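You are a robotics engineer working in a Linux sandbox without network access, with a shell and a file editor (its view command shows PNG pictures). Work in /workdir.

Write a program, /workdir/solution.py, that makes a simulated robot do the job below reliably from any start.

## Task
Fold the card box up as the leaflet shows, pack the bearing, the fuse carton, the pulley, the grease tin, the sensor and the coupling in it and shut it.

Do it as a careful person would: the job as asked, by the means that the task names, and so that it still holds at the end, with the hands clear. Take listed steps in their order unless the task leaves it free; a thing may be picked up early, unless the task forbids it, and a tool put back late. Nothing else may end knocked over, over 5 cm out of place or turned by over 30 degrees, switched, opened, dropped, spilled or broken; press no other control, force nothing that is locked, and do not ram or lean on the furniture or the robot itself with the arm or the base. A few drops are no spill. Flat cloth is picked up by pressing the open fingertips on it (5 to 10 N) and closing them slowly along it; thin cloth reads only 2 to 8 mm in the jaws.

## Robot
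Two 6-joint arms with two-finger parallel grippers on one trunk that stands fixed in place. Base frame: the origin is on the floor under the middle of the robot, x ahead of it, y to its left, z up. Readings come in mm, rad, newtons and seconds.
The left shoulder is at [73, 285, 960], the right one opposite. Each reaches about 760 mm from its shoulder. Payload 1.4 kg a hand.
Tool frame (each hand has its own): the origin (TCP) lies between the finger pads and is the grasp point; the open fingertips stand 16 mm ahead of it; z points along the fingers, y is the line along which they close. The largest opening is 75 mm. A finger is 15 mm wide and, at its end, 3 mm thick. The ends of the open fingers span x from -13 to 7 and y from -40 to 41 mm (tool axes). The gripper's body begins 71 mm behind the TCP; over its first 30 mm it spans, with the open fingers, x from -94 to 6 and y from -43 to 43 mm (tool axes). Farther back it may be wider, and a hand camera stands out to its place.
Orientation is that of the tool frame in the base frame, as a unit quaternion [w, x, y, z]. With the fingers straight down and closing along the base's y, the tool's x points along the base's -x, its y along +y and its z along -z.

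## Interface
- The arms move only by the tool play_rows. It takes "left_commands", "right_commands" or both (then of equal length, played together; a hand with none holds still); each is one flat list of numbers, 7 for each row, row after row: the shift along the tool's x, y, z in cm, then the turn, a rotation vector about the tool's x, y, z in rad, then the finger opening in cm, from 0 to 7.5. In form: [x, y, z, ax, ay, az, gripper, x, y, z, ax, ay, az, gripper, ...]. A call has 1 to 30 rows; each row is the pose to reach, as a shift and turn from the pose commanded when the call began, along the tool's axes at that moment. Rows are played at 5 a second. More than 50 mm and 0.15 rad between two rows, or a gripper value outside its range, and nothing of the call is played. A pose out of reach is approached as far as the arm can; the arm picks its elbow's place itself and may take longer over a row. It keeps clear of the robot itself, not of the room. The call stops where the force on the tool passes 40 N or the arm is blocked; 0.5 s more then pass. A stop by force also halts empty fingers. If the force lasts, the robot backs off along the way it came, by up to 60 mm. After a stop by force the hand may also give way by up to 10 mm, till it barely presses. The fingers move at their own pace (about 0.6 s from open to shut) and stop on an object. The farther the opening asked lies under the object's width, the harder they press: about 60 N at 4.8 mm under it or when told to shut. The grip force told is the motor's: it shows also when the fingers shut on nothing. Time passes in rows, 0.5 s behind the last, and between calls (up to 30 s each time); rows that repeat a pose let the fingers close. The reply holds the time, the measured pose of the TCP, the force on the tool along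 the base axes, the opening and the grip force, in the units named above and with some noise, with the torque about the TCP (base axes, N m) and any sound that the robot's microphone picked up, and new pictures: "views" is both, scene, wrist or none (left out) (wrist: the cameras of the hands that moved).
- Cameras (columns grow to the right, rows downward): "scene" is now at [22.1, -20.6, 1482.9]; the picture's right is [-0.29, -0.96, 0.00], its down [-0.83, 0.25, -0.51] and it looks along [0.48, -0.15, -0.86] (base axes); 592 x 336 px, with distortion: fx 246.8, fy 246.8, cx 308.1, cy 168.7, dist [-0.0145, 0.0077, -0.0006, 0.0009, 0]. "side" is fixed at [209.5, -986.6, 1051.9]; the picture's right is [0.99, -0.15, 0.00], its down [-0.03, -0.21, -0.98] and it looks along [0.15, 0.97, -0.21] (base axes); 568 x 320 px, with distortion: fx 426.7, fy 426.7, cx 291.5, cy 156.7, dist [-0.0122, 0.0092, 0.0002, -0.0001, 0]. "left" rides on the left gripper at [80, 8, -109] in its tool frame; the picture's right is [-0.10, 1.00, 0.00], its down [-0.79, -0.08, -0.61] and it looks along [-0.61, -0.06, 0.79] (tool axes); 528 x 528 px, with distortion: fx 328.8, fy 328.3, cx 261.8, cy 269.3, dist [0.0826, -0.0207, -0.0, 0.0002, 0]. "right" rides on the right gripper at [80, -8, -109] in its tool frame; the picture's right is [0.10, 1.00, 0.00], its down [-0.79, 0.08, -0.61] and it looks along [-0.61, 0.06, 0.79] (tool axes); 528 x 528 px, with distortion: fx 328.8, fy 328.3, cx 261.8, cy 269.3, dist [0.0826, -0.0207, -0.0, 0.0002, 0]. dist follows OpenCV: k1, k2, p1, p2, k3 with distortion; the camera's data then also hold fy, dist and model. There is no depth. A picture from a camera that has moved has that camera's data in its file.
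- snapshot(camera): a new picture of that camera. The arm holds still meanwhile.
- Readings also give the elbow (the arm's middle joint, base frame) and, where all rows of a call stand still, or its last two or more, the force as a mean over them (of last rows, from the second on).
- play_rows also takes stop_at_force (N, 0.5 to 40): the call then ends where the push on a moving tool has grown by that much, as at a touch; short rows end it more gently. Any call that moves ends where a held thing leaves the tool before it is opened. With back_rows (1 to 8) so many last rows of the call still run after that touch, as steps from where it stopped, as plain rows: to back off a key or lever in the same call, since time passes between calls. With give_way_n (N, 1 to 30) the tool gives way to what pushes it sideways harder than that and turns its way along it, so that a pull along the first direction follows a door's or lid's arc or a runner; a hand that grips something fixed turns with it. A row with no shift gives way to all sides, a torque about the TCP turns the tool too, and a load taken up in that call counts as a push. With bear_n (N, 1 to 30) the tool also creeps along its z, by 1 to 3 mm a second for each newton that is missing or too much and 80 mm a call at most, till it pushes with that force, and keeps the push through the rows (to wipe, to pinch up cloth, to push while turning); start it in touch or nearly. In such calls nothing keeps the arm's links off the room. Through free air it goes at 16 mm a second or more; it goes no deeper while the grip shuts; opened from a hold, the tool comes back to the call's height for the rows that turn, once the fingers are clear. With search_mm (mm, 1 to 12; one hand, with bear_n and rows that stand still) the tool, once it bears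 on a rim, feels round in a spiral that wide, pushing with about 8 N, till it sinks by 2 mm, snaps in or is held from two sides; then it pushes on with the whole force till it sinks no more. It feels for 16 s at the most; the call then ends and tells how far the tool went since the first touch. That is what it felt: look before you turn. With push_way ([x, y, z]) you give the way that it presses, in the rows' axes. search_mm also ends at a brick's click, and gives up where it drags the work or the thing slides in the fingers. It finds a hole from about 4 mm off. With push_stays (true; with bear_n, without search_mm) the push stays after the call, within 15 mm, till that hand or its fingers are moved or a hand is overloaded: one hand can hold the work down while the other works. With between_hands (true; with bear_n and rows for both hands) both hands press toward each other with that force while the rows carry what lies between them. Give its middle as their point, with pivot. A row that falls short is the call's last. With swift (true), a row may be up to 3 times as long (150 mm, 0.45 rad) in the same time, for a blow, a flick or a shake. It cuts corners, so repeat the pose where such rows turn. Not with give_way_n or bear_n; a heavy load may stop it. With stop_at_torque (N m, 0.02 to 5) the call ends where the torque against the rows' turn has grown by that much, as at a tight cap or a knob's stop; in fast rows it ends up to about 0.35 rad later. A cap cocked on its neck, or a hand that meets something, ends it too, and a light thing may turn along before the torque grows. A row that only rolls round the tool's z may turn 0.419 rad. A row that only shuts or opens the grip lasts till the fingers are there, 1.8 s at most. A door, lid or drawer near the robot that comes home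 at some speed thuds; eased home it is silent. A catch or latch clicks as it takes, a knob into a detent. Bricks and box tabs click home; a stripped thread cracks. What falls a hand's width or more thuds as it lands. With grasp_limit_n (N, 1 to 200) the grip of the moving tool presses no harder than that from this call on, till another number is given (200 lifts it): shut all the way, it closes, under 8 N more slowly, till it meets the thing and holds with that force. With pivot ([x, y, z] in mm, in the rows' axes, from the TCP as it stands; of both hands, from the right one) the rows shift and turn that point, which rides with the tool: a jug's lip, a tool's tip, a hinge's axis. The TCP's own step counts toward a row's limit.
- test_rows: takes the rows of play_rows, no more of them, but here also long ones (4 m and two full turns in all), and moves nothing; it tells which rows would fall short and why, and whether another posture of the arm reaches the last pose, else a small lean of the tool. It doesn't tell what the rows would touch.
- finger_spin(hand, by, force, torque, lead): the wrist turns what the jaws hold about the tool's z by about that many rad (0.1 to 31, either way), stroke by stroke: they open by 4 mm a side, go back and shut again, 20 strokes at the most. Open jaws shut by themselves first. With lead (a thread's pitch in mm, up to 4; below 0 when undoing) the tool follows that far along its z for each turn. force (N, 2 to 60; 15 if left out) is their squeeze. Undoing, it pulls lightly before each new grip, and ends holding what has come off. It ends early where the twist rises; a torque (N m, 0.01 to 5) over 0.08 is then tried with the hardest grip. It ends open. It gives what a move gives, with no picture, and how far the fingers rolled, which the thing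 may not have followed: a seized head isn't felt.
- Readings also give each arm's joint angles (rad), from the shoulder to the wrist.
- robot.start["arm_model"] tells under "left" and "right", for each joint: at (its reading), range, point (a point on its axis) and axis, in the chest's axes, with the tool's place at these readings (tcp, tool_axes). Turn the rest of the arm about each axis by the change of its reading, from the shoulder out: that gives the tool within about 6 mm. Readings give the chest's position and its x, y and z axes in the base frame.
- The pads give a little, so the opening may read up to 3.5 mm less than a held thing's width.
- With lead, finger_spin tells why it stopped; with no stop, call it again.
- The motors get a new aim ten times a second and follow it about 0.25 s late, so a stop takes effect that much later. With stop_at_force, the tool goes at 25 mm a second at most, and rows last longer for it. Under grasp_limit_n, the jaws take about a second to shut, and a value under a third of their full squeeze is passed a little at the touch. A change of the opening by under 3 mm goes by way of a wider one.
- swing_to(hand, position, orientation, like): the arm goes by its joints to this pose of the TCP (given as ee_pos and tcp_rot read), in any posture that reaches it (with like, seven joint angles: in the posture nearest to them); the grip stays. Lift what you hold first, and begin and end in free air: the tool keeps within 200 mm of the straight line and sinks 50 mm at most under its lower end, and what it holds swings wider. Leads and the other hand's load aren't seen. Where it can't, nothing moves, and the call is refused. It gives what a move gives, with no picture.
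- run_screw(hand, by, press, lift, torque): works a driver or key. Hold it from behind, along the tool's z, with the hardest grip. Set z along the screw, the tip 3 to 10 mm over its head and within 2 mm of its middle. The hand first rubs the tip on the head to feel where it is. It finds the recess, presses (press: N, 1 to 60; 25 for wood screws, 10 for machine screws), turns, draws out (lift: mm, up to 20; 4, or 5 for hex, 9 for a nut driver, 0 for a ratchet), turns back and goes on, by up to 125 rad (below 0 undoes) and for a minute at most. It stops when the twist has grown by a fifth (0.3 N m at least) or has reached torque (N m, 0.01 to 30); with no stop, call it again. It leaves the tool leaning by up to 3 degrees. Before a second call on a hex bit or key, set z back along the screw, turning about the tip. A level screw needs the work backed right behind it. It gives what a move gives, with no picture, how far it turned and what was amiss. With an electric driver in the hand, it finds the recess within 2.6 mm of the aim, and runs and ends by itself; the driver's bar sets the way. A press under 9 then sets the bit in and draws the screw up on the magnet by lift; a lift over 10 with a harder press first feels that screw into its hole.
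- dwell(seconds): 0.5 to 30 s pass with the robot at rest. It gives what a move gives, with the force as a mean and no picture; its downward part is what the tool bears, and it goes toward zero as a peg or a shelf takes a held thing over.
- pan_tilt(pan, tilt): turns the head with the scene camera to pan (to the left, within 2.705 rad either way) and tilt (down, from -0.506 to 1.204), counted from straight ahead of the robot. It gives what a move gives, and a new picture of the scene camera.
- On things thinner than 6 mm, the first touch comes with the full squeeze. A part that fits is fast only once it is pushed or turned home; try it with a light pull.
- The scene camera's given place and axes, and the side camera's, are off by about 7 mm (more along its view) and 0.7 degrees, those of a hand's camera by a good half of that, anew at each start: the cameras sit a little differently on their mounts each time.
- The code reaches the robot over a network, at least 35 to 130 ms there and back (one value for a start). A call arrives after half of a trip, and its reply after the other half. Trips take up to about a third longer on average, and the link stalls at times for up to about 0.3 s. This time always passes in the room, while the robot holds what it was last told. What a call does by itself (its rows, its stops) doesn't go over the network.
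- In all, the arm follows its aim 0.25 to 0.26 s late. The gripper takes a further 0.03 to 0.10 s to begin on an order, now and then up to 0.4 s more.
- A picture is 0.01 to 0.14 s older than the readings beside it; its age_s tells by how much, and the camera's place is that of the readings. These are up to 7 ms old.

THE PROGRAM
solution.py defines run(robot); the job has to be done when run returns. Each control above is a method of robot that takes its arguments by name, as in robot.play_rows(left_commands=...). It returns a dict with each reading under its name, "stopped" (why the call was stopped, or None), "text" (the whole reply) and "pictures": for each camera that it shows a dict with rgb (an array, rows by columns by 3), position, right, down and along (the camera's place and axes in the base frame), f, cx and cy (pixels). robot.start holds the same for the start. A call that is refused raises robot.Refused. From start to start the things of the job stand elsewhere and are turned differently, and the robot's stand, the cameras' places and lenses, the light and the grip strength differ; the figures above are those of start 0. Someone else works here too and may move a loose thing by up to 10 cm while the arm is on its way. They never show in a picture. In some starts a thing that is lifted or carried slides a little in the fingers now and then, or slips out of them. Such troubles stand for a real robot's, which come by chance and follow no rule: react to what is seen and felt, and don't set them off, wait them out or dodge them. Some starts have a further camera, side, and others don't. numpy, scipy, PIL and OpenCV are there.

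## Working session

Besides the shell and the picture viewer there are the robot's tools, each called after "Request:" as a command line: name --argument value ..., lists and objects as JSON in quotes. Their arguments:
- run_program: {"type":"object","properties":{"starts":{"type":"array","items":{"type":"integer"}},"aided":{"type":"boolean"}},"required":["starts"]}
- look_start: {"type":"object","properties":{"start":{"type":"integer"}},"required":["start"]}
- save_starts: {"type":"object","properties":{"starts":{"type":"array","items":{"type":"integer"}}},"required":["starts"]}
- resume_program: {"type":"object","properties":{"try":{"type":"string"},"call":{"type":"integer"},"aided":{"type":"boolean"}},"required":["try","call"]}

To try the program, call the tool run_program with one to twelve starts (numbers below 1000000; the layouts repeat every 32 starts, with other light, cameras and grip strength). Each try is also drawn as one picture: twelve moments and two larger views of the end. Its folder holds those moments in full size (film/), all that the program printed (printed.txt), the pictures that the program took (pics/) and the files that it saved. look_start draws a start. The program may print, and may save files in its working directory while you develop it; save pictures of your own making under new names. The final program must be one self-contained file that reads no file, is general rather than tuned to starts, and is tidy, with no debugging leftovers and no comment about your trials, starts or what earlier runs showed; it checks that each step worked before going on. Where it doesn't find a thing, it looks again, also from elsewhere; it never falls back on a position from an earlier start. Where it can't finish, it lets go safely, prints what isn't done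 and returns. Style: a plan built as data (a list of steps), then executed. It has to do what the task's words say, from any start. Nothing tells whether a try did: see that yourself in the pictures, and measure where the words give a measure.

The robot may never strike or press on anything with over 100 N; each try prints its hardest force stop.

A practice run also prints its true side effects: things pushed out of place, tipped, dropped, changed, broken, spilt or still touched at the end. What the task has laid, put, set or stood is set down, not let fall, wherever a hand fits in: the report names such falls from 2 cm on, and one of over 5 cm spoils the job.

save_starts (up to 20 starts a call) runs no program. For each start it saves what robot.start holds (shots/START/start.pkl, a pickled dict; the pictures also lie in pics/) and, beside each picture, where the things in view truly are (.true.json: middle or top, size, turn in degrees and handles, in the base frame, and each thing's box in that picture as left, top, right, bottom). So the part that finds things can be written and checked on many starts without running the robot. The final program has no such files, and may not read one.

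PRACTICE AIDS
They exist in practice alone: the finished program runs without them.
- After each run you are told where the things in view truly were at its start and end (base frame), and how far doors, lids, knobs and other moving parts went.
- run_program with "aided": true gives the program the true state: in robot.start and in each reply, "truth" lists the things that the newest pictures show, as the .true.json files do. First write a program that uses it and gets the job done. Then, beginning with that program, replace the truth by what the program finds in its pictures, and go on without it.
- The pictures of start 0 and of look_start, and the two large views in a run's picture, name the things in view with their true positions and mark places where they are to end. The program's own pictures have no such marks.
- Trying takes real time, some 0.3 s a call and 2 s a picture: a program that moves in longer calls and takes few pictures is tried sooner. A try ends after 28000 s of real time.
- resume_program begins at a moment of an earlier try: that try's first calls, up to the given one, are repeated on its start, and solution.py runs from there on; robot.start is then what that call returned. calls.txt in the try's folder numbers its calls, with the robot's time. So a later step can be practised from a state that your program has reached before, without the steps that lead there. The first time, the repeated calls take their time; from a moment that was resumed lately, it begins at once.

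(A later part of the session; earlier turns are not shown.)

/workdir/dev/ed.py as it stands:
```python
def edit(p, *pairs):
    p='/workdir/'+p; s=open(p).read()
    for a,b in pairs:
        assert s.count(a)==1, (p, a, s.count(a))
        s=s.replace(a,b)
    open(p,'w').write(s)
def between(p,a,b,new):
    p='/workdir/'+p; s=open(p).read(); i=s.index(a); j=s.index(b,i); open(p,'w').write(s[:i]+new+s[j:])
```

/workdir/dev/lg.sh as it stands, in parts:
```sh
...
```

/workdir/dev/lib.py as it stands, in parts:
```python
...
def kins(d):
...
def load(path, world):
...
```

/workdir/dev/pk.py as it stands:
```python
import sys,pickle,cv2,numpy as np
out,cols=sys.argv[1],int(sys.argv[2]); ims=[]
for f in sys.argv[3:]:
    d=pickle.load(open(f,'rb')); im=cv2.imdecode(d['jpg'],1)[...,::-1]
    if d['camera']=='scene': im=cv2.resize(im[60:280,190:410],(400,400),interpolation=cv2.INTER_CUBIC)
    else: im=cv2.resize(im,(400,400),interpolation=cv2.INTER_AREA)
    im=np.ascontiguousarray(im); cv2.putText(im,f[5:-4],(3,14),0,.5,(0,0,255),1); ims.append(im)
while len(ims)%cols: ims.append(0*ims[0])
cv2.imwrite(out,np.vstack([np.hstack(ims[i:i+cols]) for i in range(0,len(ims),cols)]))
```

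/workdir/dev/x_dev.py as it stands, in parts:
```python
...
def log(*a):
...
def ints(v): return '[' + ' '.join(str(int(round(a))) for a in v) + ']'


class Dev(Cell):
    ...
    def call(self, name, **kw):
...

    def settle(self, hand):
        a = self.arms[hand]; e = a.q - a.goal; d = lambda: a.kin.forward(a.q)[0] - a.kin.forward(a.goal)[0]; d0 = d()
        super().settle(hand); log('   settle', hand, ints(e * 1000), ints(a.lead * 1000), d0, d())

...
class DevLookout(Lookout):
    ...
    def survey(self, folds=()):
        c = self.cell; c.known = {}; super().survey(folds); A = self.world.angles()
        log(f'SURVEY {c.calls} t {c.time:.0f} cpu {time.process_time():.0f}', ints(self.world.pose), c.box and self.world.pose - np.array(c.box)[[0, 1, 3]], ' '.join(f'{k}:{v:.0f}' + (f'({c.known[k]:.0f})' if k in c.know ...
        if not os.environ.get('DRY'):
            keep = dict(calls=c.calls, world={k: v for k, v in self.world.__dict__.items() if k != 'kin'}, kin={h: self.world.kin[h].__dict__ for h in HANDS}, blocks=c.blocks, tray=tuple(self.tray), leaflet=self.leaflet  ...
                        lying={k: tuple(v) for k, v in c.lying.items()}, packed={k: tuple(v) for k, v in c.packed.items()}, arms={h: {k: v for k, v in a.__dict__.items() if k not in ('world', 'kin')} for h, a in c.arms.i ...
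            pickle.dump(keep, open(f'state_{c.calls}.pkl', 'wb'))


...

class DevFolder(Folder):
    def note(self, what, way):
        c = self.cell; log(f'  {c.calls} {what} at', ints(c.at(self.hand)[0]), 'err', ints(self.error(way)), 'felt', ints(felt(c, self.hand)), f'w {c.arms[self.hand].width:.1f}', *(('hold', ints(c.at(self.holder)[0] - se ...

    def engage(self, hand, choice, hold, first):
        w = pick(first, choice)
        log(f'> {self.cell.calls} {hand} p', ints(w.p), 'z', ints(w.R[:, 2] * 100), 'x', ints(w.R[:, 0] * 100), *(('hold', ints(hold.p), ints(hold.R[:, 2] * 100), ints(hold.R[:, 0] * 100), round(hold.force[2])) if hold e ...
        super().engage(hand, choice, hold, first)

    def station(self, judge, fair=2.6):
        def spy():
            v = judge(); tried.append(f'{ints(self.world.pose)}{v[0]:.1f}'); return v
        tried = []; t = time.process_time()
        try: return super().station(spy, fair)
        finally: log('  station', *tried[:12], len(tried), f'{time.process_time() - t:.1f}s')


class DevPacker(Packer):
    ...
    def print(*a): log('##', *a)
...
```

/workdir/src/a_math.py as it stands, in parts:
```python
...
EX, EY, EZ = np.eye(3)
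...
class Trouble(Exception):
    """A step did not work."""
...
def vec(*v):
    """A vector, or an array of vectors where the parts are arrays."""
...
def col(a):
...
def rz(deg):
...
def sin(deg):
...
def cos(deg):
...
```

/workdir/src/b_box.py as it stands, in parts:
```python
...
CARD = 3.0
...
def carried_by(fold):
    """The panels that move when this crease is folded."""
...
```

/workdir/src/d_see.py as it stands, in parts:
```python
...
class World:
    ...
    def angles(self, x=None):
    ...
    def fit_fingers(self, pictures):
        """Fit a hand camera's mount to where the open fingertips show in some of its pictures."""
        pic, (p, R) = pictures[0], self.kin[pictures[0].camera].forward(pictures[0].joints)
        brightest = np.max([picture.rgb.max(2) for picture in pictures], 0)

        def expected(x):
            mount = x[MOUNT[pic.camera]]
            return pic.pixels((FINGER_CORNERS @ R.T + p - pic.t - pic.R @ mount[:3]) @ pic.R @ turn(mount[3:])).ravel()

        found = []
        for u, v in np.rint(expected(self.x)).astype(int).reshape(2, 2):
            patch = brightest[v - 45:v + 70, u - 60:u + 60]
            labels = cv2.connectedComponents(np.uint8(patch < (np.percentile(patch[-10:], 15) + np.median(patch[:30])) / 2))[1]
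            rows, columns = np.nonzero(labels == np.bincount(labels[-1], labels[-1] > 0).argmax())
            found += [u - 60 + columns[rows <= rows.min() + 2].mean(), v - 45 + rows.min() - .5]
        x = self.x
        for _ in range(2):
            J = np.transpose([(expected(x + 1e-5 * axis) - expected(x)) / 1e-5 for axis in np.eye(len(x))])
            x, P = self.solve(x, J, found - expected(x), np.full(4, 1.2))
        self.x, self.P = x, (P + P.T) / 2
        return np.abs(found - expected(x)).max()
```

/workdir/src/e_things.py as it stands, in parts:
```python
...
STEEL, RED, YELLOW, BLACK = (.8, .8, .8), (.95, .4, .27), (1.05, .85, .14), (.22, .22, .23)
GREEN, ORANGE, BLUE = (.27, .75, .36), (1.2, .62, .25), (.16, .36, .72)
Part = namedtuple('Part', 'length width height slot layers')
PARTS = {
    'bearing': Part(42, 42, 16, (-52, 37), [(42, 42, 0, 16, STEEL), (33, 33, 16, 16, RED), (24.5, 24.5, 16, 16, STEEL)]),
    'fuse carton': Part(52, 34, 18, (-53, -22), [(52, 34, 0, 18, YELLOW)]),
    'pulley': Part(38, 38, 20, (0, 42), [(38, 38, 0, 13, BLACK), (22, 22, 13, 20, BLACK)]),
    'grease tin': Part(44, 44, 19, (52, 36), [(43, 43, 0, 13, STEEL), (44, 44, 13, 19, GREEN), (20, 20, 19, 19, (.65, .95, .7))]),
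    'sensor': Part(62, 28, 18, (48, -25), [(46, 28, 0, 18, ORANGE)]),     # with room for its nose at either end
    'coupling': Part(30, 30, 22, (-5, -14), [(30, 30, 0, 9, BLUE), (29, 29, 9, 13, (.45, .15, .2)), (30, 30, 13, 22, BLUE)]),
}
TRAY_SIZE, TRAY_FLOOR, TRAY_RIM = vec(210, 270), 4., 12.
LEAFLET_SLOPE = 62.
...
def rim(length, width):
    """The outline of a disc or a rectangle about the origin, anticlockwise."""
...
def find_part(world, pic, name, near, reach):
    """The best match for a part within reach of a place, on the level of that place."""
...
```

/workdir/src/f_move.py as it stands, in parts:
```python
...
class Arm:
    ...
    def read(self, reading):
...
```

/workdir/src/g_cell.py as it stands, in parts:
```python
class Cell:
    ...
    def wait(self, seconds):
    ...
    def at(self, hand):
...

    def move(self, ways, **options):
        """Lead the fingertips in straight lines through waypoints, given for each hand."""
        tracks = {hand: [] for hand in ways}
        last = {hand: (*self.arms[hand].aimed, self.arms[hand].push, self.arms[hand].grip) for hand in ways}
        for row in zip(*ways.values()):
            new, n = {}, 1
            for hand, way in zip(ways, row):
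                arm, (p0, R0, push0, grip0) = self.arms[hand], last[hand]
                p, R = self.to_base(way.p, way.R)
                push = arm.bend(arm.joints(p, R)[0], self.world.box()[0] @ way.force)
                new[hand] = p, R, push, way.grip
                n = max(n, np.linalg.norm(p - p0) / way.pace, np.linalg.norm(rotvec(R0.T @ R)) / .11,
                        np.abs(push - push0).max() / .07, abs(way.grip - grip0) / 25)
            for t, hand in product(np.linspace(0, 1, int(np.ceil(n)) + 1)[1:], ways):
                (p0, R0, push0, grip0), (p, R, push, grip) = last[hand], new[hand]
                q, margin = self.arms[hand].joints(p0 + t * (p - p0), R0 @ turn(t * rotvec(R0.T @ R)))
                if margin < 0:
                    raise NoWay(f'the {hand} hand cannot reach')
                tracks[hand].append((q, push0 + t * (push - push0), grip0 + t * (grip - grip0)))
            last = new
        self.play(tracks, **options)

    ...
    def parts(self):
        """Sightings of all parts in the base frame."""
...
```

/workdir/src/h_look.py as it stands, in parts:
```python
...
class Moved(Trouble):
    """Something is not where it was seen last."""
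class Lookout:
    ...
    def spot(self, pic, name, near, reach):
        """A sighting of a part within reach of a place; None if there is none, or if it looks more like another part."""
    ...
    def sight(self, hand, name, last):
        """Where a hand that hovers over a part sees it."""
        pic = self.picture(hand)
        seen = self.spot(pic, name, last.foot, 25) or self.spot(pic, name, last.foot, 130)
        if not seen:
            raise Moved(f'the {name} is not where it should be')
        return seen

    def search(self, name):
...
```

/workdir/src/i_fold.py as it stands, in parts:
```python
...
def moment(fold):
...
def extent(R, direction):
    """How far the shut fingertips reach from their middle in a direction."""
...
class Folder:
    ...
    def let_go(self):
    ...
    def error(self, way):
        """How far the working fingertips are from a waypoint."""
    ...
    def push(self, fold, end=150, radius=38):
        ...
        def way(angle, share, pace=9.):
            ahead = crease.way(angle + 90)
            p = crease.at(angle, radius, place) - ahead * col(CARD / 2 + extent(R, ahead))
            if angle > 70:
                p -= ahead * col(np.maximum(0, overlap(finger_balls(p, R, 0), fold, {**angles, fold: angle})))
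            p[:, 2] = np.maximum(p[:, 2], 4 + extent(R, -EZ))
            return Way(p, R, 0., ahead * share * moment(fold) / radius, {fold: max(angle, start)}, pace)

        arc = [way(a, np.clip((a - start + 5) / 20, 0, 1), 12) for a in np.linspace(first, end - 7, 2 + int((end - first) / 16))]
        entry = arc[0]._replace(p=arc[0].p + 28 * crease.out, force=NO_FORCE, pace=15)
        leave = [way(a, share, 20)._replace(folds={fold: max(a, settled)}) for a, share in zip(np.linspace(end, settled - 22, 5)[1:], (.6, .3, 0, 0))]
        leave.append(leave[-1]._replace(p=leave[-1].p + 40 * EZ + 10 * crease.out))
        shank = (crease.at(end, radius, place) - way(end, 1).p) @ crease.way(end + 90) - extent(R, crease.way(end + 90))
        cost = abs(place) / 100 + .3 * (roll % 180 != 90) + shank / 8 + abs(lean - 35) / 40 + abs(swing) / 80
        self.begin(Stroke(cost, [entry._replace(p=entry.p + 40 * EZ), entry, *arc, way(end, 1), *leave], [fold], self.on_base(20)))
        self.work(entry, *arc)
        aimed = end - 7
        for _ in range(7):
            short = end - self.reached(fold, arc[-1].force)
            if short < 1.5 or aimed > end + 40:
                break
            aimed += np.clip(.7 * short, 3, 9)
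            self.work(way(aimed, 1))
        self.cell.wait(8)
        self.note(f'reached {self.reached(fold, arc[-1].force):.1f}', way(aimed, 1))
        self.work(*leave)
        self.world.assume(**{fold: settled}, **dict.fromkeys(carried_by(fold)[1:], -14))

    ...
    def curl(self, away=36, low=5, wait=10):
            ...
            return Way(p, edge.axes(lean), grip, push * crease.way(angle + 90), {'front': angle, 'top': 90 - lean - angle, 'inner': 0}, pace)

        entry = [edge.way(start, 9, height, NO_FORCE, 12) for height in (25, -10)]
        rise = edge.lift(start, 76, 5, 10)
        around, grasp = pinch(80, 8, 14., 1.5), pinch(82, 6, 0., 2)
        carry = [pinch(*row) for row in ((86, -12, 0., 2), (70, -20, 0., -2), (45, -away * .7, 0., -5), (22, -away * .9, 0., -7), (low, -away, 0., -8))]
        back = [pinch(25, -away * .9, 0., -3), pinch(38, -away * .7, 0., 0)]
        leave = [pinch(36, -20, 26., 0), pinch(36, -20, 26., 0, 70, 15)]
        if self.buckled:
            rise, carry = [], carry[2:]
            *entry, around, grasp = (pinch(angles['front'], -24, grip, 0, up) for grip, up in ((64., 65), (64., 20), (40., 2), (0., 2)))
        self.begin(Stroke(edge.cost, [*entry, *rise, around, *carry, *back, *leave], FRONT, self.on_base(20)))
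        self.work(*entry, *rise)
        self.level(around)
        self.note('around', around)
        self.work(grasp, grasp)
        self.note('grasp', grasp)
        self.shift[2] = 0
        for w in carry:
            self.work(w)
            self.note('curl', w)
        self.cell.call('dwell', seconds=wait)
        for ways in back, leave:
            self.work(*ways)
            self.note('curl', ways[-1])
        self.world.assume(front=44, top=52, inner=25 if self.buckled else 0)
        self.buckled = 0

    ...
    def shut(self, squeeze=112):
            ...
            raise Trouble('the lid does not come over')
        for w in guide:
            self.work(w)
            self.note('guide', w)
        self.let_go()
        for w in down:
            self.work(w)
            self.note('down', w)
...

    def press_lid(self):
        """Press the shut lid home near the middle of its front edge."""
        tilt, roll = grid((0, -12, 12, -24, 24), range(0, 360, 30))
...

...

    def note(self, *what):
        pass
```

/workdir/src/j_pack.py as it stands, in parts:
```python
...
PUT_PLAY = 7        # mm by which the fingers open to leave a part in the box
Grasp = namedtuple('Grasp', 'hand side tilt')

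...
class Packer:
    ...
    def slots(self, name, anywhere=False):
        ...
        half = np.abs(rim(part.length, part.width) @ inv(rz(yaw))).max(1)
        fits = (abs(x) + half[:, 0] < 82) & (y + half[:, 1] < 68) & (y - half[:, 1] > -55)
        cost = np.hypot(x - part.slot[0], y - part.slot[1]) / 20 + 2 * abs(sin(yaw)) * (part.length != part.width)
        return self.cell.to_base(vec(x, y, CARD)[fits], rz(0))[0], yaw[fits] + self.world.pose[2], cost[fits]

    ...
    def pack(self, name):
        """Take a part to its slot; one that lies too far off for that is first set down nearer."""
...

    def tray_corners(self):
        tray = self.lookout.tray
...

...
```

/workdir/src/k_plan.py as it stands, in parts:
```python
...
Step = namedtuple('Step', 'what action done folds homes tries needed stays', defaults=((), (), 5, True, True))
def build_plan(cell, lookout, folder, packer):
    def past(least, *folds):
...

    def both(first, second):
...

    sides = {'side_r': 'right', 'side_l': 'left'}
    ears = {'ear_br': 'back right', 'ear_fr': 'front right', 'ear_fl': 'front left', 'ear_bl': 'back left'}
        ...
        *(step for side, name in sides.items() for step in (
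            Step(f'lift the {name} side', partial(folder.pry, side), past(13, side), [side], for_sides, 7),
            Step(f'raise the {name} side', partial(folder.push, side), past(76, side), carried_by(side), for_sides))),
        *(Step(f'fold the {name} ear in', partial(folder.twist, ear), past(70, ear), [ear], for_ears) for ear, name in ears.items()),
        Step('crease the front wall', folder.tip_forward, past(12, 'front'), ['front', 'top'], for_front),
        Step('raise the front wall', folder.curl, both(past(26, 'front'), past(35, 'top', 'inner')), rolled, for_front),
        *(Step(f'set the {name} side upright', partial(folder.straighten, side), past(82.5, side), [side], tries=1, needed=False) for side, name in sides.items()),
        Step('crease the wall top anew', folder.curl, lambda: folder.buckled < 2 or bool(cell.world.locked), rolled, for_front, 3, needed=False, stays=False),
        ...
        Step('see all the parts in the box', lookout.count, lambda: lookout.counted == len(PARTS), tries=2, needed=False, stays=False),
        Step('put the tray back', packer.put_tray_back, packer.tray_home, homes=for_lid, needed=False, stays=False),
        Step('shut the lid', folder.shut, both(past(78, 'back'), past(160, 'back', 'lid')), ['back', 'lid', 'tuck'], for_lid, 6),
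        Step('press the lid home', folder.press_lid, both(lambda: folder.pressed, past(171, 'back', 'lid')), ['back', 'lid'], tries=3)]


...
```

```bash
cd /workdir; W=170 dev/lg.sh 078_start62 "raise the front wall" | head -44; for s in 44 47 54 56 57 60 61 63 74 48; do grep -h "around at\|grasp at" runs/078_start$s/log.txt | cut -c1-120; done
```

```text
--- runs/078_start62
== raise the front wall
> 267 left p [-15 -158 63] z [62 11 -78] x [-79 9 -61] hold [54 0 4] -20
 281 around at [-18 -86 56] err [-3 0 -10] felt [-2 0 5] w 13.9 hold [1 -4 -5] inner:3 top:4 front:72 
 282 grasp at [-17 -85 56] err [-2 -1 -10] felt [-2 0 6] w 2.2 hold [1 -4 -5] inner:2 top:4 front:79 
 283 curl at [-16 -72 58] err [-1 6 1] felt [1 2 0] w 2.2 hold [1 -4 -6] inner:3 top:8 
 284 curl at [-18 -98 51] err [-3 -7 -3] felt [0 -1 -1] w 2.2 hold [1 -1 -5] inner:7 top:47 front:58 
 285 curl at [-17 -116 32] err [-2 -8 -10] felt [-1 -2 -1] w 2.2 hold [1 -2 -5] inner:7 front:28 
 286 curl at [-18 -121 11] err [-3 -2 -14] felt [-2 -1 -1] w 2.2 hold [1 -1 -5] inner:7 top:112 front:3 ear_fl:107 
 287 curl at [-18 -120 7] err [-3 2 -4] felt [0 0 -5] w 2.2 hold [2 -1 -5] inner:8 top:117 ear_fl:122 
 289 curl at [-17 -118 25] err [-2 -5 -12] felt [-1 1 3] w 2.2 hold [2 -2 -5] inner:4 top:93 front:20 
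 290 curl at [-17 -93 84] err [-2 -1 -15] felt [-1 0 4] w 26.1 hold [1 -2 -5] top:69 front:24
SURVEY 300 t 737 [420 57 -94] [ 3.7 1.7 -0.4] ear_fl:80(82) front:23(24) top:45(69) inner:32(1) 
== raise the front wall
> 300 right p [15 -133 103] z [-62 11 -78] x [79 9 -61] hold [0 22 4] -20
 317 around at [12 -71 56] err [-3 15 10] felt [-2 1 -3] w 14.1 hold [1 1 -2] front:24 top:69 
 318 grasp at [11 -67 57] err [-4 17 11] felt [-2 1 -3] w 0.0 hold [1 1 -2] front:24 top:69 
 319 curl at [11 -61 65] err [-4 18 9] felt [-1 0 -1] w 0.0 hold [1 1 -2] front:24 top:69 
 320 curl at [19 -103 55] err [4 -12 2] felt [-1 0 -1] w 0.0 hold [1 2 -2] top:69 front:24 
 321 curl at [26 -125 35] err [11 -17 -7] felt [-1 -1 -2] w 0.0 hold [1 2 -2] top:65 front:17 
 322 curl at [31 -129 12] err [16 -10 -13] felt [-1 -1 -2] w 0.0 hold [1 2 -2] top:61 front:2 ear_fr:96 
 323 curl at [26 -127 5] err [11 -5 -6] felt [-1 0 -4] w 0.0 hold [1 2 -2] top:59 ear_fr:123 
 325 curl at [13 -111 41] err [-2 1 4] felt [-1 0 0] w 0.0 hold [1 2 -2] top:59 front:12 
 326 curl at [15 -90 102] err [0 2 2] felt [-1 0 -1] w 26.2 hold [1 2 -2] top:59
SURVEY 336 t 837 [420 57 -94] [ 5.2 2.2 -0.4] ear_fr:80(81) ear_fl:80(82) front:12(12) top:55(59) 
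== raise the front wall
> 336 left p [-15 -140 96] z [62 11 -78] x [-79 9 -61] hold [54 0 4] -20
 350 around at [-16 -75 56] err [-1 11 3] felt [-1 -1 3] w 14.1 hold [-1 -4 -4] front:23 top:69 
 351 grasp at [-16 -70 56] err [-1 14 2] felt [-1 -1 4] w 0.0 hold [-1 -4 -4] front:23 top:69 
 352 curl at [-15 -65 52] err [0 13 -5] felt [-1 0 5] w 0.0 hold [0 -4 -4] front:23 top:69 
 353 curl at [-22 -108 45] err [-7 -17 -8] felt [0 1 3] w 0.0 hold [0 -2 -4] top:69 front:23 
 354 curl at [-24 -127 30] err [-9 -18 -12] felt [-1 0 2] w 0.0 hold [0 -2 -4] top:61 front:10 
 355 curl at [-26 -132 13] err [-11 -13 -12] felt [-1 0 0] w 0.0 hold [-1 -2 -4] top:37 
 356 curl at [-23 -132 6] err [-8 -10 -4] felt [0 1 -4] w 0.0 hold [-1 -2 -4] top:5 ear_fl:98 
 358 curl at [-18 -116 32] err [-3 -4 -5] felt [-1 1 3] w 0.0 hold [0 -3 -4] top:22 front:12 
 359 curl at [-16 -92 89] err [-1 -1 -10] felt [-1 1 4] w 26.2 hold [0 -3 -4] front:12 top:22
SURVEY 369 t 934 [418 58 -94] [ 2.7 3.8 -0.3] ear_fr:80(81) front:12(12) top:19(22) 
== raise the front wall
> 369 right p [15 -156 69] z [-62 11 -78] x [79 9 -61] hold [0 22 4] -20
 385 around at [8 -77 56] err [-7 9 16] felt [-3 2 -5] w 14.6 hold [-1 4 -2] inner:7 top:106 front:38 
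 386 grasp at [7 -75 56] err [-8 9 15] felt [-2 2 -4] w 0.0 hold [-1 4 -2] inner:9 top:114 front:30 
 387 curl at [11 -65 61] err [-4 14 5] felt [1 0 1] w 0.0 hold [-1 4 -2] front:23 top:58 
 388 curl at [19 -104 51] err [4 -13 -2] felt [0 0 0] w 0.0 hold [-1 5 -2] top:57 front:23 
 389 curl at [28 -130 32] err [13 -21 -10] felt [1 -1 1] w 0.0 hold [-1 5 -2] top:50 front:11 
  361 around at [-11 -86 55] err [4 0 1] felt [-1 1 1] w 13.8 hold [5 3 -4] inner:3 top:4 side_r:87 front:73 ear_br:84 e
  362 grasp at [-11 -84 55] err [4 0 1] felt [-1 2 2] w 2.2 hold [5 3 -4] inner:2 top:3 side_r:87 front:79 ear_br:84 ear
  475 around at [0 -81 57] err [0 -3 -2] felt [0 0 0] w 40.3 hold [2 -6 -5] top:93 front:89 inner:86 side_r:90 ear_br:84
  476 grasp at [1 -74 53] err [1 4 -5] felt [-1 -1 2] w 6.7 hold [2 -6 -5] top:93 inner:86 front:90 side_r:90 ear_br:84 
  344 around at [-11 -86 56] err [4 0 0] felt [-2 1 3] w 14.0 hold [7 -3 -5] inner:2 top:3 front:76 side_r:86 ear_br:87 
  345 grasp at [-11 -85 56] err [4 -1 0] felt [-2 1 4] w 2.1 hold [7 -4 -5] top:2 front:82 side_r:86 ear_br:87 ear_fl:89
  307 around at [-14 -85 57] err [1 1 1] felt [1 2 -2] w 14.0 hold [3 -1 -5] inner:3 top:4 side_r:90 front:73 ear_fl:86 
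  308 grasp at [-14 -85 57] err [1 -1 1] felt [0 2 -1] w 2.2 hold [3 -2 -5] inner:2 top:3 side_r:90 front:79 ear_fl:87 e
  351 around at [13 -83 55] err [-2 3 5] felt [-1 2 -3] w 14.4 hold [-3 -5 -4] inner:2 top:3 front:76 side_l:80 ear_fr:8
  352 grasp at [13 -83 55] err [-2 1 5] felt [0 2 -1] w 2.2 hold [-3 -5 -4] front:82 side_l:80 ear_fr:88 ear_bl:87 ear_f
  352 around at [-14 -84 56] err [1 2 5] felt [0 1 0] w 13.9 hold [4 -1 -5] inner:2 top:3 front:76 side_r:89 ear_br:87 e
  353 grasp at [-14 -83 56] err [1 1 4] felt [0 2 1] w 2.0 hold [4 -2 -4] front:82 side_r:89 ear_fl:88 ear_br:87 ear_fr:
  364 around at [-13 -88 55] err [2 -2 -6] felt [-1 1 2] w 14.0 hold [4 -1 -3] inner:4 top:4 side_r:84 front:71 ear_br:8
  365 grasp at [-15 -85 55] err [0 -1 -6] felt [-1 1 3] w 2.2 hold [3 -2 -3] inner:3 top:4 side_r:84 front:77 ear_br:87 
  644 around at [-11 -86 56] err [4 0 0] felt [-3 0 4] w 14.5 hold [1 -2 -3] inner:2 top:3 front:74 side_r:90 ear_fl:88 
  645 grasp at [-12 -85 56] err [3 -1 0] felt [-4 1 7] w 2.1 hold [1 -2 -3] inner:2 top:3 front:80 side_r:90 ear_fl:89 e
  413 around at [-15 -85 56] err [0 1 0] felt [0 2 -2] w 14.2 hold [1 -6 -4] inner:3 top:3 side_r:85 front:74 ear_fl:87 
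  414 grasp at [-13 -85 56] err [2 -1 0] felt [-1 2 1] w 2.2 hold [0 -7 -4] inner:2 top:3 side_r:85 front:80 ear_fl:88 e
  405 around at [10 -87 55] err [-5 -1 4] felt [0 2 -1] w 14.6 hold [-3 1 -3] inner:2 top:3 side_l:80 front:73 ear_fl:86
  406 grasp at [10 -86 55] err [-5 -2 5] felt [2 2 2] w 2.2 hold [-3 0 -3] inner:2 top:3 side_l:80 front:78 ear_fl:87 ea
  324 around at [-11 -85 56] err [4 0 0] felt [-1 1 0] w 13.7 hold [2 -3 -4] inner:2 top:3 front:75 side_r:86 ear_fl:88 
  325 grasp at [-12 -85 56] err [3 -1 0] felt [-1 2 2] w 2.3 hold [2 -6 -5] top:3 front:81 side_r:86 ear_fl:89 ear_br:86
```

```bash
cd /workdir; cat dev/t10.py | head -30; ls runs/078_start48/p63*; python3 dev/pk.py /tmp/a.png 2 runs/078_start48/p631_right.pkl runs/078_start48/p63[45]_scene.pkl 2>&1 | tail -2; sed -n 120,150p dev/x_dev.py; cat dev/full.sh
```

```text
exec(open('/workdir/dev/lib.py').read())
import collections
rows=collections.defaultdict(list)
def world_of(f):
    d=pickle.load(open(f,'rb')); w=World(kins(d)); w.x=d['x'].copy(); w.P=np.float64(d['P']); return w,load(f,w)
files=[f'runs/075_start37/p{n}.pkl' for n in ('555_scene','557_right','559_right','561_scene','566_right')]+[f'runs/075_start52/p{n}.pkl' for n in ('521_right','531_scene','536_right')]
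files+=sorted(glob.glob('runs/075_start*/p045_scene.pkl'))[:6]+['runs/075_start41/p624_scene.pkl','runs/075_start41/p626_left.pkl','runs/075_start41/p629_right.pkl','runs/075_start58/p662_scene.pkl']
for f in files:
    w,pic=world_of(f); out=[]
    for t in pic.truth:
        if t['name'] in PARTS:
            sc=[]
            for FOREIGN in (9,.36):
                s=find_part(w,pic,t['name'],vec(*t['centre'][:2],744),25); sc.append(s.score)
            riv=max(find_part(w,pic,o,s.foot,6).score for o in PARTS if o!=t['name'])
            out.append(f"{t['name'][:4]} {sc[0]:.2f}>{sc[1]:.2f} r{riv:.2f}")
    print(f[14:-4],' | '.join(out))
runs/078_start48/p631_right.pkl
runs/078_start48/p634_scene.pkl
runs/078_start48/p636_right.pkl
runs/078_start48/p639_scene.pkl
    if start: plan = plan[[s.what for s in plan].index(start):]
    try:
        if not path:
            patiently(l.get_bearings, f); patiently(l.calibrate, f); log('calibrated', c.calls, c.time, {k: ints(v.foot) for k, v in c.lying.items()}, l.tray, l.leaflet); patiently(l.survey, f)
        execute(plan, c, l, f); say('DONE', c.calls, c.time)
    except Trouble as e:
        say('FAILED', e, c.calls, c.time); log('FAILED', e)
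    finally:
        print = say


def stepwise(f):
    c = f.cell
    def work(*ways):
        for w in ways:
            Folder.work(f, w); a = c.arms[f.hand]; P, R = c.at(f.hand); y = R[:, 1] * np.sign(R[1, 1] + 1e-9) * a.width / 2
            f.note(f'tips {ints((P - y)[1:])}{ints((P + y)[1:])} lag {a.lag(a.q, a.told - a.q):.0f} want {ints(w.folds.values())}', w)
    f.work = work
#!/bin/bash
printf '\n\ndef run(robot):\n    job(robot%s)\n' "$1" | /workdir/dev/mk.sh
```

View /tmp/a.png

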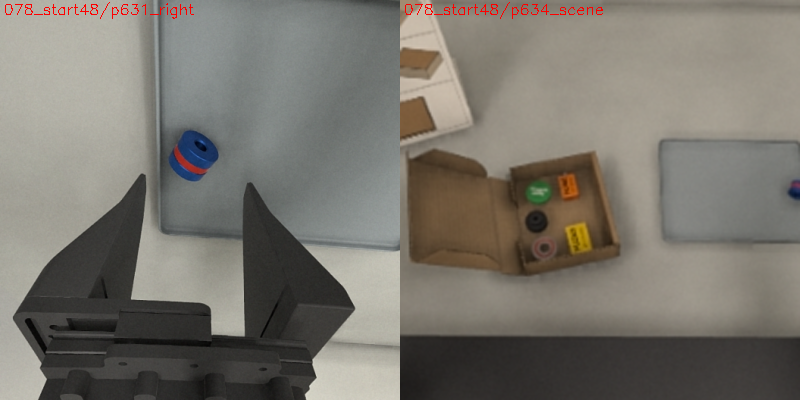

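```bash
cd /workdir; cp -r src old/src_078; cp dev/x_dev.py old/x_dev_078.py; cat > /tmp/e90.py <<'EOF'
from ed import *
import re
# ---- strip the note hooks
for path in ('src/i_fold.py', 'src/j_pack.py'):
    s = open(path).read()
    s = s.replace("\n    def note(self, *what):\n        pass\n", "")
    s = re.sub(r"\n *self\.note\(.*", "", s)
    open(path, 'w').write(s)
edit('src/i_fold.py',
 ("""        for w in carry:
            self.work(w)
        self.cell.call('dwell', seconds=wait)
        for ways in back, leave:
            self.work(*ways)
""", """        for way in carry:
            self.work(way)
        self.cell.call('dwell', seconds=wait)
        self.work(*back)
        self.work(*leave)
"""),
 ("""        for w in guide:
            self.work(w)
        self.let_go()
        for w in down:
            self.work(w)
""", """        for waypoint in guide:
            self.work(waypoint)
        self.let_go()
        for waypoint in down:
            self.work(waypoint)
"""),
 # push
 ("""            p = crease.at(angle, radius, place) - ahead * col(CARD / 2 + extent(R, ahead))
""", """            lever = np.interp(angle, (100, 130), (radius - start / 8, radius))
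            p = crease.at(angle, lever, place) - ahead * col(CARD / 2 + extent(R, ahead))
"""),
 ("ahead * share * moment(fold) / radius, {fold: max(angle, start)}", "ahead * share * moment(fold) / lever, {fold: max(angle, start)}"),
 ("np.clip((a - start + 5) / 20, 0, 1), 12)", "np.clip((a - start + 5) / max(20, .8 * start), 0, 1), 12)"),
 ("""        for _ in range(7):
            short = end - self.reached(fold, arc[-1].force)
            if short < 1.5 or aimed > end + 40:
                break
            aimed += np.clip(.7 * short, 3, 9)
""", """        for _ in range(7):
            short = end - self.reached(fold, arc[-1].force)
            if short < 4:
                break
            aimed += np.clip(.6 * short, 3, 9)
"""),
 # curl
 ("""        if self.buckled:
            rise, carry = [], carry[2:]
""", """        if self.buckled or angles['top'] + angles['inner'] > 35:
            rise, carry = [], carry[2 * (angles['front'] > 26):]
"""),
 ("""        self.work(grasp, grasp)
        self.shift[2] = 0
""", """        self.work(grasp, grasp)
        if self.cell.arms[self.hand].width < 1:
            raise Trouble('the flap was missed')
        self.shift[2] /= 2
"""),
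 # press
 ("""        self.cell.wait(8)
        self.work(touch, touch._replace(p=touch.p + 10 * EZ), above)
        self.pressed = True
""", """        self.cell.wait(8)
        self.pressed = self.error(press)[2] < 7
        self.work(touch, touch._replace(p=touch.p + 10 * EZ), above)
"""),
 ('"""Press the shut lid home near the middle of its front edge."""', '"""Press the shut lid home near the middle of its front edge, and feel whether it lies at the height of the walls."""'),
)
edit('src/e_things.py',
 ("(-52, 37)", "(-47, 40)"), ("(-53, -22)", "(-46, -22)"), ("(0, 42)", "(0, 18)"), ("(52, 36)", "(47, 41)"), ("(48, -25)", "(46, -22)"), ("(-5, -14)", "(0, -30)"),
 ("TRAY_SIZE, TRAY_FLOOR, TRAY_RIM =", """OTHER_WAY_UP = {    # how a part may lie after it has slipped out of the fingers
    'coupling': Part(30, 22, 30, (0, -30), [(18, 22, 2, 28, BLUE), (30, 22, 10, 20, BLUE), (26, 5, 16, 28, (.8, .2, .2))]),
    'grease tin': Part(44, 44, 19, (47, 41), [(44, 44, 0, 6, GREEN), (43, 43, 6, 19, STEEL)]),
}
TRAY_SIZE, TRAY_FLOOR, TRAY_RIM ="""),
)
edit('src/h_look.py',
 ("""        seen = self.spot(pic, name, last.foot, 25) or self.spot(pic, name, last.foot, 130)
        if not seen:
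            raise Moved(f'the {name} is not where it should be')
        return seen
""", """        for _ in range(2):
            if seen := self.spot(pic, name, last.foot, 25) or self.spot(pic, name, last.foot, 130):
                return seen
            if name in OTHER_WAY_UP:
                PARTS[name], OTHER_WAY_UP[name] = OTHER_WAY_UP[name], PARTS[name]
        raise Moved(f'the {name} is not where it should be')
"""),
 ('"""Where a hand that hovers over a part sees it."""', '"""Where a hand that hovers over a part sees it. A part that has tumbled is known by its other drawing from then on."""'),
)
edit('src/j_pack.py',
 ("(abs(x) + half[:, 0] < 82)", "(abs(x) + half[:, 0] < WING_ROOM - 4)"),
 ("2 * abs(sin(yaw)) * (part.length != part.width)", "2 * abs(cos(yaw)) * (part.length != part.width)"),
 ("Grasp = namedtuple(", "WING_ROOM = 77      # mm from the box's middle, beyond which the lid's wings come down\nGrasp = namedtuple("),
 ("    def tray_corners(self):", """    def strays(self):
        \"\"\"The packed parts that lie in the way of the lid's wings.\"\"\"
        return [name for name, seen in self.cell.packed.items()
                if abs(seen.foot[0]) + (rim(*PARTS[name][:2]) @ rz(seen.yaw)[0]).max() > WING_ROOM]

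    def pack_stray(self):
        name = self.strays()[0]
        self.cell.lying[name] = self.cell.parts()[name]
        del self.cell.packed[name]
        self.pack(name)

    def tray_corners(self):"""),
)
edit('src/k_plan.py',
 ("""        *(Step(f'fold the {name} ear in', partial(folder.twist, ear), past(70, ear), [ear], for_ears) for ear, name in ears.items()),
""", """        *(Step(f'fold the {name} ear in', partial(folder.twist, ear), past(70, ear), [ear], for_ears) for ear, name in ears.items()),
        *(Step(f'fold the {name} ear in anew', partial(folder.twist, ear), either(past(45, ear), curled), [ear], for_ears, 3, needed=False, stays=False)
          for ear, name in ears.items()),
"""),
 ("both(past(26, 'front'), past(35, 'top', 'inner'))", "both(past(15, 'front'), curled)"),
 ("""    sides = {""", """    def either(first, second):
        return lambda: first() or second()

    curled = past(35, 'top', 'inner')
    sides = {"""),
 ("        Step('put the tray back'", "        Step('move the parts clear of the wings', packer.pack_stray, lambda: not packer.strays(), (), for_parts, 3, needed=False, stays=False),\n        Step('put the tray back'"),
 ("both(lambda: folder.pressed, past(171, 'back', 'lid'))", "both(lambda: folder.pressed, past(164, 'back', 'lid'))"),
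 ("carried_by(side), for_sides))),", "carried_by(side), for_sides, 7))),"),
 ("[side], for_sides, 7),", "[side], for_sides, 9),"),
)
edit('dev/x_dev.py',
 ("class DevFolder(Folder):\n", """class DevFolder(Folder):
    def work(self, *ways):
        try: super().work(*ways)
        finally:
            f = sys._getframe(1); self.note(f.f_code.co_name, ways[-1])

    def reached(self, fold, force):
        a = super().reached(fold, force); log(f'     reached {a:.0f}'); return a

"""),
 ("    def settle(self, hand):\n        a = self.arms", """    def move(self, ways, **options):
        super().move(ways, **options); who = sys._getframe(1).f_code.co_name
        if who in ('transfer', 'slide_tray'):
            for hand, w in ways.items(): self.packer.note(who, hand, w[-1])

    def settle(self, hand):
        a = self.arms"""),
 ("'lying', len(c.lying), 'packed', len(c.packed))", "'lying', len(c.lying), 'packed', len(c.packed), *([ints([*v.foot[:2], v.yaw]) for v in c.packed.values()] if len(c.packed) == 6 else ()))"),
)
EOF
PYTHONPATH=dev python3 /tmp/e90.py; grep -n "note" src/*.py; dev/full.sh; cat > /tmp/t20.py <<'EOF'
exec(open('/workdir/dev/lib.py').read())
def world_of(f):
    d=pickle.load(open(f,'rb')); w=World(kins(d)); w.x=d['x'].copy(); w.P=np.float64(d['P']); return w,load(f,w)
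for f in ['p631_right','p634_scene','p636_right','p641_right','p612_right']:
    f=f'runs/078_start48/{f}.pkl'
    if not os.path.exists(f): continue
    w,pic=world_of(f)
    t=[t for t in pic.truth if t['name']=='coupling']
    if not t: continue
    t=t[0]; out=[]
    for k in range(2):
        s=find_part(w,pic,'coupling',vec(t['centre'][0]+11,t['centre'][1]+6,744),25); out.append(f"{s.score:.2f} {np.round(s.foot)} {s.yaw}")
        PARTS['coupling'],OTHER_WAY_UP['coupling']=OTHER_WAY_UP['coupling'],PARTS['coupling']
    print(f,t['centre'],t.get('yaw'),out)
EOF
python3 /tmp/t20.py; cat dev/dry.sh
```

```text
runs/078_start48/p631_right.pkl [441.0, -327.0, 759.0] 64.0 ['0.33 [ 441. -320.  744.] 0.0', '0.40 [ 456. -326.  744.] 56.0']
runs/078_start48/p634_scene.pkl [441.0, -327.0, 759.0] 64.0 ['0.58 [ 444. -324.  744.] 0.0', '0.65 [ 457. -328.  744.] 68.0']
runs/078_start48/p636_right.pkl [441.0, -327.0, 759.0] 64.0 ['0.34 [ 441. -320.  744.] 0.0', '0.39 [ 456. -326.  744.] 52.0']
runs/078_start48/p641_right.pkl [441.0, -327.0, 759.0] 64.0 ['0.34 [ 441. -320.  744.] 0.0', '0.41 [ 456. -326.  744.] 56.0']
#!/bin/bash
# dry runs of several layouts, one after the other
export OMP_NUM_THREADS=1 OPENBLAS_NUM_THREADS=1
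for s in "$@"; do echo "$s: $(timeout 900 python3 -u /workdir/dev/fake.py $s 2>&1 | tail -3 | tr '\n' ' ')"; done
```

```bash
cd /workdir; (dev/dry.sh 12 > /tmp/d12.txt 2>&1 &); cat > /tmp/t20.py <<'EOF'
exec(open('/workdir/dev/lib.py').read())
def world_of(f):
    d=pickle.load(open(f,'rb')); w=World(kins(d)); w.x=d['x'].copy(); w.P=np.float64(d['P']); return w,load(f,w)
w,pic=world_of('runs/078_start48/p631_right.pkl'); w2,pic2=world_of('runs/078_start48/p634_scene.pkl')
for uv in ((262,190),(250,212),(240,228),(300,200)): print(uv, pic.rgb[uv[1],uv[0]])
B2=(.1,.24,.58)
for name,layers in dict(
  a=[(18, 22, 2, 28, BLUE), (30, 22, 10, 20, BLUE), (26, 5, 16, 28, (.8, .2, .2))],
  b=[(16, 26, 2, 28, BLUE), (30, 26, 10, 20, BLUE), (26, 6, 16, 28, (.8, .2, .2))],
  c=[(16, 22, 2, 28, B2), (30, 22, 10, 20, B2), (24, 5, 18, 28, (.75, .18, .18))],
  d=[(16, 22, 2, 28, BLUE), (30, 22, 10, 20, BLUE), (28, 5, 22, 22, (.6, .2, .25))],
  e=[(16, 22, 2, 28, BLUE), (30, 22, 10, 20, BLUE), (28, 5, 22, 22, (.45, .15, .2))],
  f=[(16, 22, 2, 28, BLUE), (30, 22, 10, 20, BLUE), (30, 5, 24, 24, (.8, .2, .2))],
  g=[(16, 22, 2, 28, BLUE), (30, 22, 10, 20, BLUE)],
  ).items():
    PARTS['coupling']=Part(30,22,30,(0,0),layers)
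    print(name,*[f"{s.score:.2f} {np.round(s.foot)} {s.yaw}" for s in (find_part(w,pic,'coupling',vec(452,-321,744),25),find_part(w2,pic2,'coupling',vec(452,-321,744),25))])
EOF
python3 /tmp/t20.py
```

```text
(262, 190) [0.  0.1 0.3]
(250, 212) [0.2 0.3 0.6]
(240, 228) [0.2 0.4 0.7]
(300, 200) [0.6 0.7 0.7]
a 0.40 [ 456. -326.  744.] 56.0 0.65 [ 457. -328.  744.] 68.0
b 0.37 [ 456. -326.  744.] 52.0 0.62 [ 457. -328.  744.] 64.0
c 0.48 [ 454. -327.  744.] 56.0 0.71 [ 457. -328.  744.] 68.0
d 0.59 [ 457. -327.  744.] 56.0 0.74 [ 454. -328.  744.] 60.0
e 0.56 [ 457. -327.  744.] 56.0 0.70 [ 454. -328.  744.] 60.0
f 0.67 [ 456. -327.  744.] 52.0 0.84 [ 454. -328.  744.] 60.0
g 0.34 [ 439. -319.  744.] 148.0 0.64 [ 444. -324.  744.] 132.0
```

```bash
cd /workdir; cat > /tmp/e91.py <<'EOF'
from ed import *
edit('src/e_things.py',
 ("""OTHER_WAY_UP = {    # how a part may lie after it has slipped out of the fingers
    'coupling': Part(30, 22, 30, (0, -30), [(18, 22, 2, 28, BLUE), (30, 22, 10, 20, BLUE), (26, 5, 16, 28, (.8, .2, .2))]),
    'grease tin': Part(44, 44, 19, (47, 41), [(44, 44, 0, 6, GREEN), (43, 43, 6, 19, STEEL)]),
}
""", """OTHER_WAY_UP = {    # how a part may lie if it has slipped out of the fingers
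    'coupling': Part(30, 22, 30, (0, -30), [(16, 22, 2, 28, BLUE), (30, 22, 10, 20, BLUE), (30, 5, 24, 24, (.8, .2, .2))])}
"""))
EOF
PYTHONPATH=dev python3 /tmp/e91.py; dev/full.sh; dev/dry.sh 7; cat /tmp/d12.txt; cat dev/ds.py | head -20
```

```text
7: DONE 604 1385.9 cpu 181.37909865379333 
12: DONE 616 1399.7 cpu 129.89722800254822 
import re,sys
for s in sys.argv[1:]:
    L=open(f'/tmp/dry{s}/log.txt' if s.isdigit() else s).read().split('== ')[1:]; out=[]
    for b in L:
        name=b.split('\n')[0].replace('the ','')[:18]; st=re.findall(r'station (\[[^]]*\])(\S+)',b); m=re.findall(r'## [^:]*: (.*)',b)
        if any('slid to' in x for x in m): out.append('>'); continue
        out.append(name+' '+(st[0][0] if st and out and out[-1]=='>' else '')+(st[0][1] if st else '')+''.join(' #'+x for x in m)+';')
    print(s,':',' '.join(out))
```

```bash
cd /workdir; cat src/a_math.py | sed -n 1,60p; cat src/g_cell.py | sed -n 1,101p
```

```text
import re
from collections import Counter, namedtuple
from contextlib import suppress
from functools import partial
from itertools import dropwhile, product

import numpy as np
import cv2
from scipy.ndimage import gaussian_filter1d, maximum_filter1d
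from scipy.sparse import coo_matrix
from scipy.sparse.csgraph import dijkstra
from scipy.spatial.distance import cdist
from scipy.spatial.transform import Rotation

HANDS = ('left', 'right')
OTHER = {'left': 'right', 'right': 'left'}
EX, EY, EZ = np.eye(3)
TIP = np.array([1.0, 0.0, 16.0])    # middle of the shut fingertips, tool frame (mm)
DOWN = np.diag([-1.0, 1.0, -1.0])   # fingers down, camera toward the robot


class Trouble(Exception):
    """A step did not work."""


class NoWay(Trouble):
    """A motion was not begun, as no way was found for it."""


def vec(*v):
    """A vector, or an array of vectors where the parts are arrays."""
    return np.stack(np.broadcast_arrays(*v), -1).astype(float)


def col(a):
    return np.asarray(a, float)[..., None]


def unit(v):
    return v / np.linalg.norm(v, axis=-1, keepdims=True)


def dot(a, b):
    return (a * b).sum(-1)


def apply(R, v):
    return (R @ col(v))[..., 0]


def inv(R):
    return np.swapaxes(R, -1, -2)


def turn(w):
    """Rotation matrix of a rotation vector."""
    return cv2.Rodrigues(np.asarray(w, float))[0]


def rotvec(R):


class Cell:
    """The robot at its table: calls, motions, and what is clear of what."""

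    def __init__(self, robot):
        self.robot, self.reply = robot, robot.start
        self.world = World({hand: Kinematics(robot.start, hand) for hand in HANDS})
        self.arms = {hand: Arm(hand, self.world, robot.start) for hand in HANDS}
        self.blocks = {}    # the tray and the leaflet, as prisms
        self.lying = {}     # sightings of the parts outside the box
        self.packed = {}    # sightings of the parts inside it, in the box frame
        self.load = None    # the hand that carries a part
        self.heard = ''

    def call(self, name, **arguments):
        try:
            self.reply = getattr(self.robot, name)(**arguments)
        except self.robot.Refused as refusal:
            for arm in self.arms.values():
                arm.relax()
                arm.adrift = True
            raise Trouble(f'a call was refused: {refusal}')
        if 'time_s' in self.reply:
            for arm in self.arms.values():
                arm.read(self.reply)
        self.heard += ' '.join(line for line in self.reply['text'].splitlines() if line.startswith('heard'))
        return self.reply

    def wait(self, seconds):
        for left in np.arange(seconds, 0, -30):
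            self.call('dwell', seconds=float(np.clip(left, .5, 30)))

    def to_base(self, p, R):
        Rb, tb = self.world.box()
        return p @ Rb.T + tb, Rb @ R

    def to_box(self, p, R):
        Rb, tb = self.world.box()
        return (p - tb) @ Rb, Rb.T @ R

    def at(self, hand):
        return self.to_box(*self.arms[hand].pose)

    def play(self, tracks, swift=False, **options):
        """Play, for each hand, a list of (joint goal, joint push, opening); all lists equally long."""
        arms = [self.arms[hand] for hand in tracks]
        todo = [np.array([np.r_[arm.command(goal, push), grip] for arm, (goal, push, grip) in zip(arms, row)]) for row in zip(*tracks.values())]
        limits = (125, .39) if swift else (42, .13)
        if swift:
            options['swift'] = True
        for _ in range(40):
            rows = [np.array([np.r_[arm.told, arm.grip] for arm in arms])]
            for row in todo:
                n = max(arm.rows_needed(a[:6], b[:6], *limits) for arm, a, b in zip(arms, rows[-1], row))
                rows += list(np.linspace(rows[-1], row, n + 1)[1:])
            now, todo = np.array(rows[1:31]), rows[31:]
            reply = self.call('play_rows', **options, **{f'{arm.hand}_commands': arm.rows(now[:, i]) for i, arm in enumerate(arms)})
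            if reply['stopped'] and 'held thing left' in reply['stopped'] and not self.load:
                todo = rows[int(re.search(r'row (\d+)', reply['text'])[1]):]
                for arm in self.arms.values():
                    arm.told = arm.q.copy()
            elif reply['stopped']:
                for arm in self.arms.values():
                    arm.relax()
                raise Trouble(reply['stopped'])
            for arm in arms:
                arm.adrift |= 'out of reach' in reply['text']
            if not todo:
                break

    def move(self, ways, **options):
        """Lead the fingertips in straight lines through waypoints, given for each hand."""
        tracks = {hand: [] for hand in ways}
        last = {hand: (*self.arms[hand].aimed, self.arms[hand].push, self.arms[hand].grip) for hand in ways}
        for row in zip(*ways.values()):
            new, n = {}, 1
            for hand, way in zip(ways, row):
                arm, (p0, R0, push0, grip0) = self.arms[hand], last[hand]
                p, R = self.to_base(way.p, way.R)
                push = arm.bend(arm.joints(p, R)[0], self.world.box()[0] @ way.force)
                new[hand] = p, R, push, way.grip
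                n = max(n, np.linalg.norm(p - p0) / way.pace, np.linalg.norm(rotvec(R0.T @ R)) / .11,
                        np.abs(push - push0).max() / .07, abs(way.grip - grip0) / 25)
            for t, hand in product(np.linspace(0, 1, int(np.ceil(n)) + 1)[1:], ways):
                (p0, R0, push0, grip0), (p, R, push, grip) = last[hand], new[hand]
                q, margin = self.arms[hand].joints(p0 + t * (p - p0), R0 @ turn(t * rotvec(R0.T @ R)))
                if margin < 0:
                    raise NoWay(f'the {hand} hand cannot reach')
                tracks[hand].append((q, push0 + t * (push - push0), grip0 + t * (grip - grip0)))
            last = new
        self.play(tracks, **options)

    def settle(self, hand):
        """Make good what an arm in free air falls short of its goal."""
        arm = self.arms[hand]
        for _ in range(2):
            if arm.lag(arm.q, arm.goal - arm.q) > 2:
                arm.trim = arm.trim + .8 * np.clip(arm.goal - arm.q, -.03, .03)
                self.play({hand: [(arm.goal - PLAY * arm.lead / FRICTION, arm.push, arm.grip)]})
```

```bash
cd /workdir; python3 dev/ds.py 7 12 | cut -c1-1500; grep SURVEY /tmp/dry7/log.txt | tail -1; grep -c . solution.py; tail -3 solution.py
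```

```text
7 : > lift right side [371 125 -93]2.6; raise right side 0.8; lift left side 3.1; raise left side 1.1; fold back right ea 1.7; > fold front right e [401 125 -93]1.8; > fold front left ea [446 65 -86]2.1; fold back left ear 1.9; crease front wall 0.3; raise front wall 3.2; roll front wall ov 3.5; > raise back wall [416 200 -115]0.4; > bend right wing [491 125 162]0.6; bend left wing 0.8; > bend tuck [416 95 12]1.2; > pack bearing [386 95 -33]2.5; pack fuse carton 2.5; pack pulley 2.5; pack grease tin 2.5; pack sensor 1.7; pack coupling 2.0; see all parts in b ; move parts clear o 1.5; move parts clear o 1.1; move parts clear o 1.5; shut lid 1.2; press lid home 0.2;
12 : lift right side 2.3; raise right side 0.8; lift left side 2.6; raise left side 0.7; > fold back right ea [390 94 -87]1.8; fold front right e 1.4; fold front left ea 2.3; fold back left ear 2.4; > crease front wall [435 94 -80]0.3; raise front wall 3.2; roll front wall ov 3.5; > raise back wall [420 199 -117]0.4; > bend right wing [495 124 168]0.5; > bend left wing [450 169 138]0.4; > bend tuck [405 94 11]1.2; > pack bearing [375 94 -34]2.9; pack fuse carton 2.9; pack pulley 2.9; pack grease tin 2.9; pack sensor 2.2; pack sensor 1.7; pack coupling 1.9; see all parts in b ; move parts clear o 1.6; move parts clear o 1.1; move parts clear o 1.6; shut lid 1.2; press lid home 0.2;
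SURVEY 604 t 1386 cpu 178 [386 95 -33] None ear_br:90 ear_bl:90 back:88 lid:91 wing_r:90 wing_l:90 tuck:88 lying 0 packed 6 [-43 40 33] [0 18 33] [43 41 33] [-4 -35 33] [46 -22 33] [-50 -22 33]
2318

def run(robot):
    job(robot)
```

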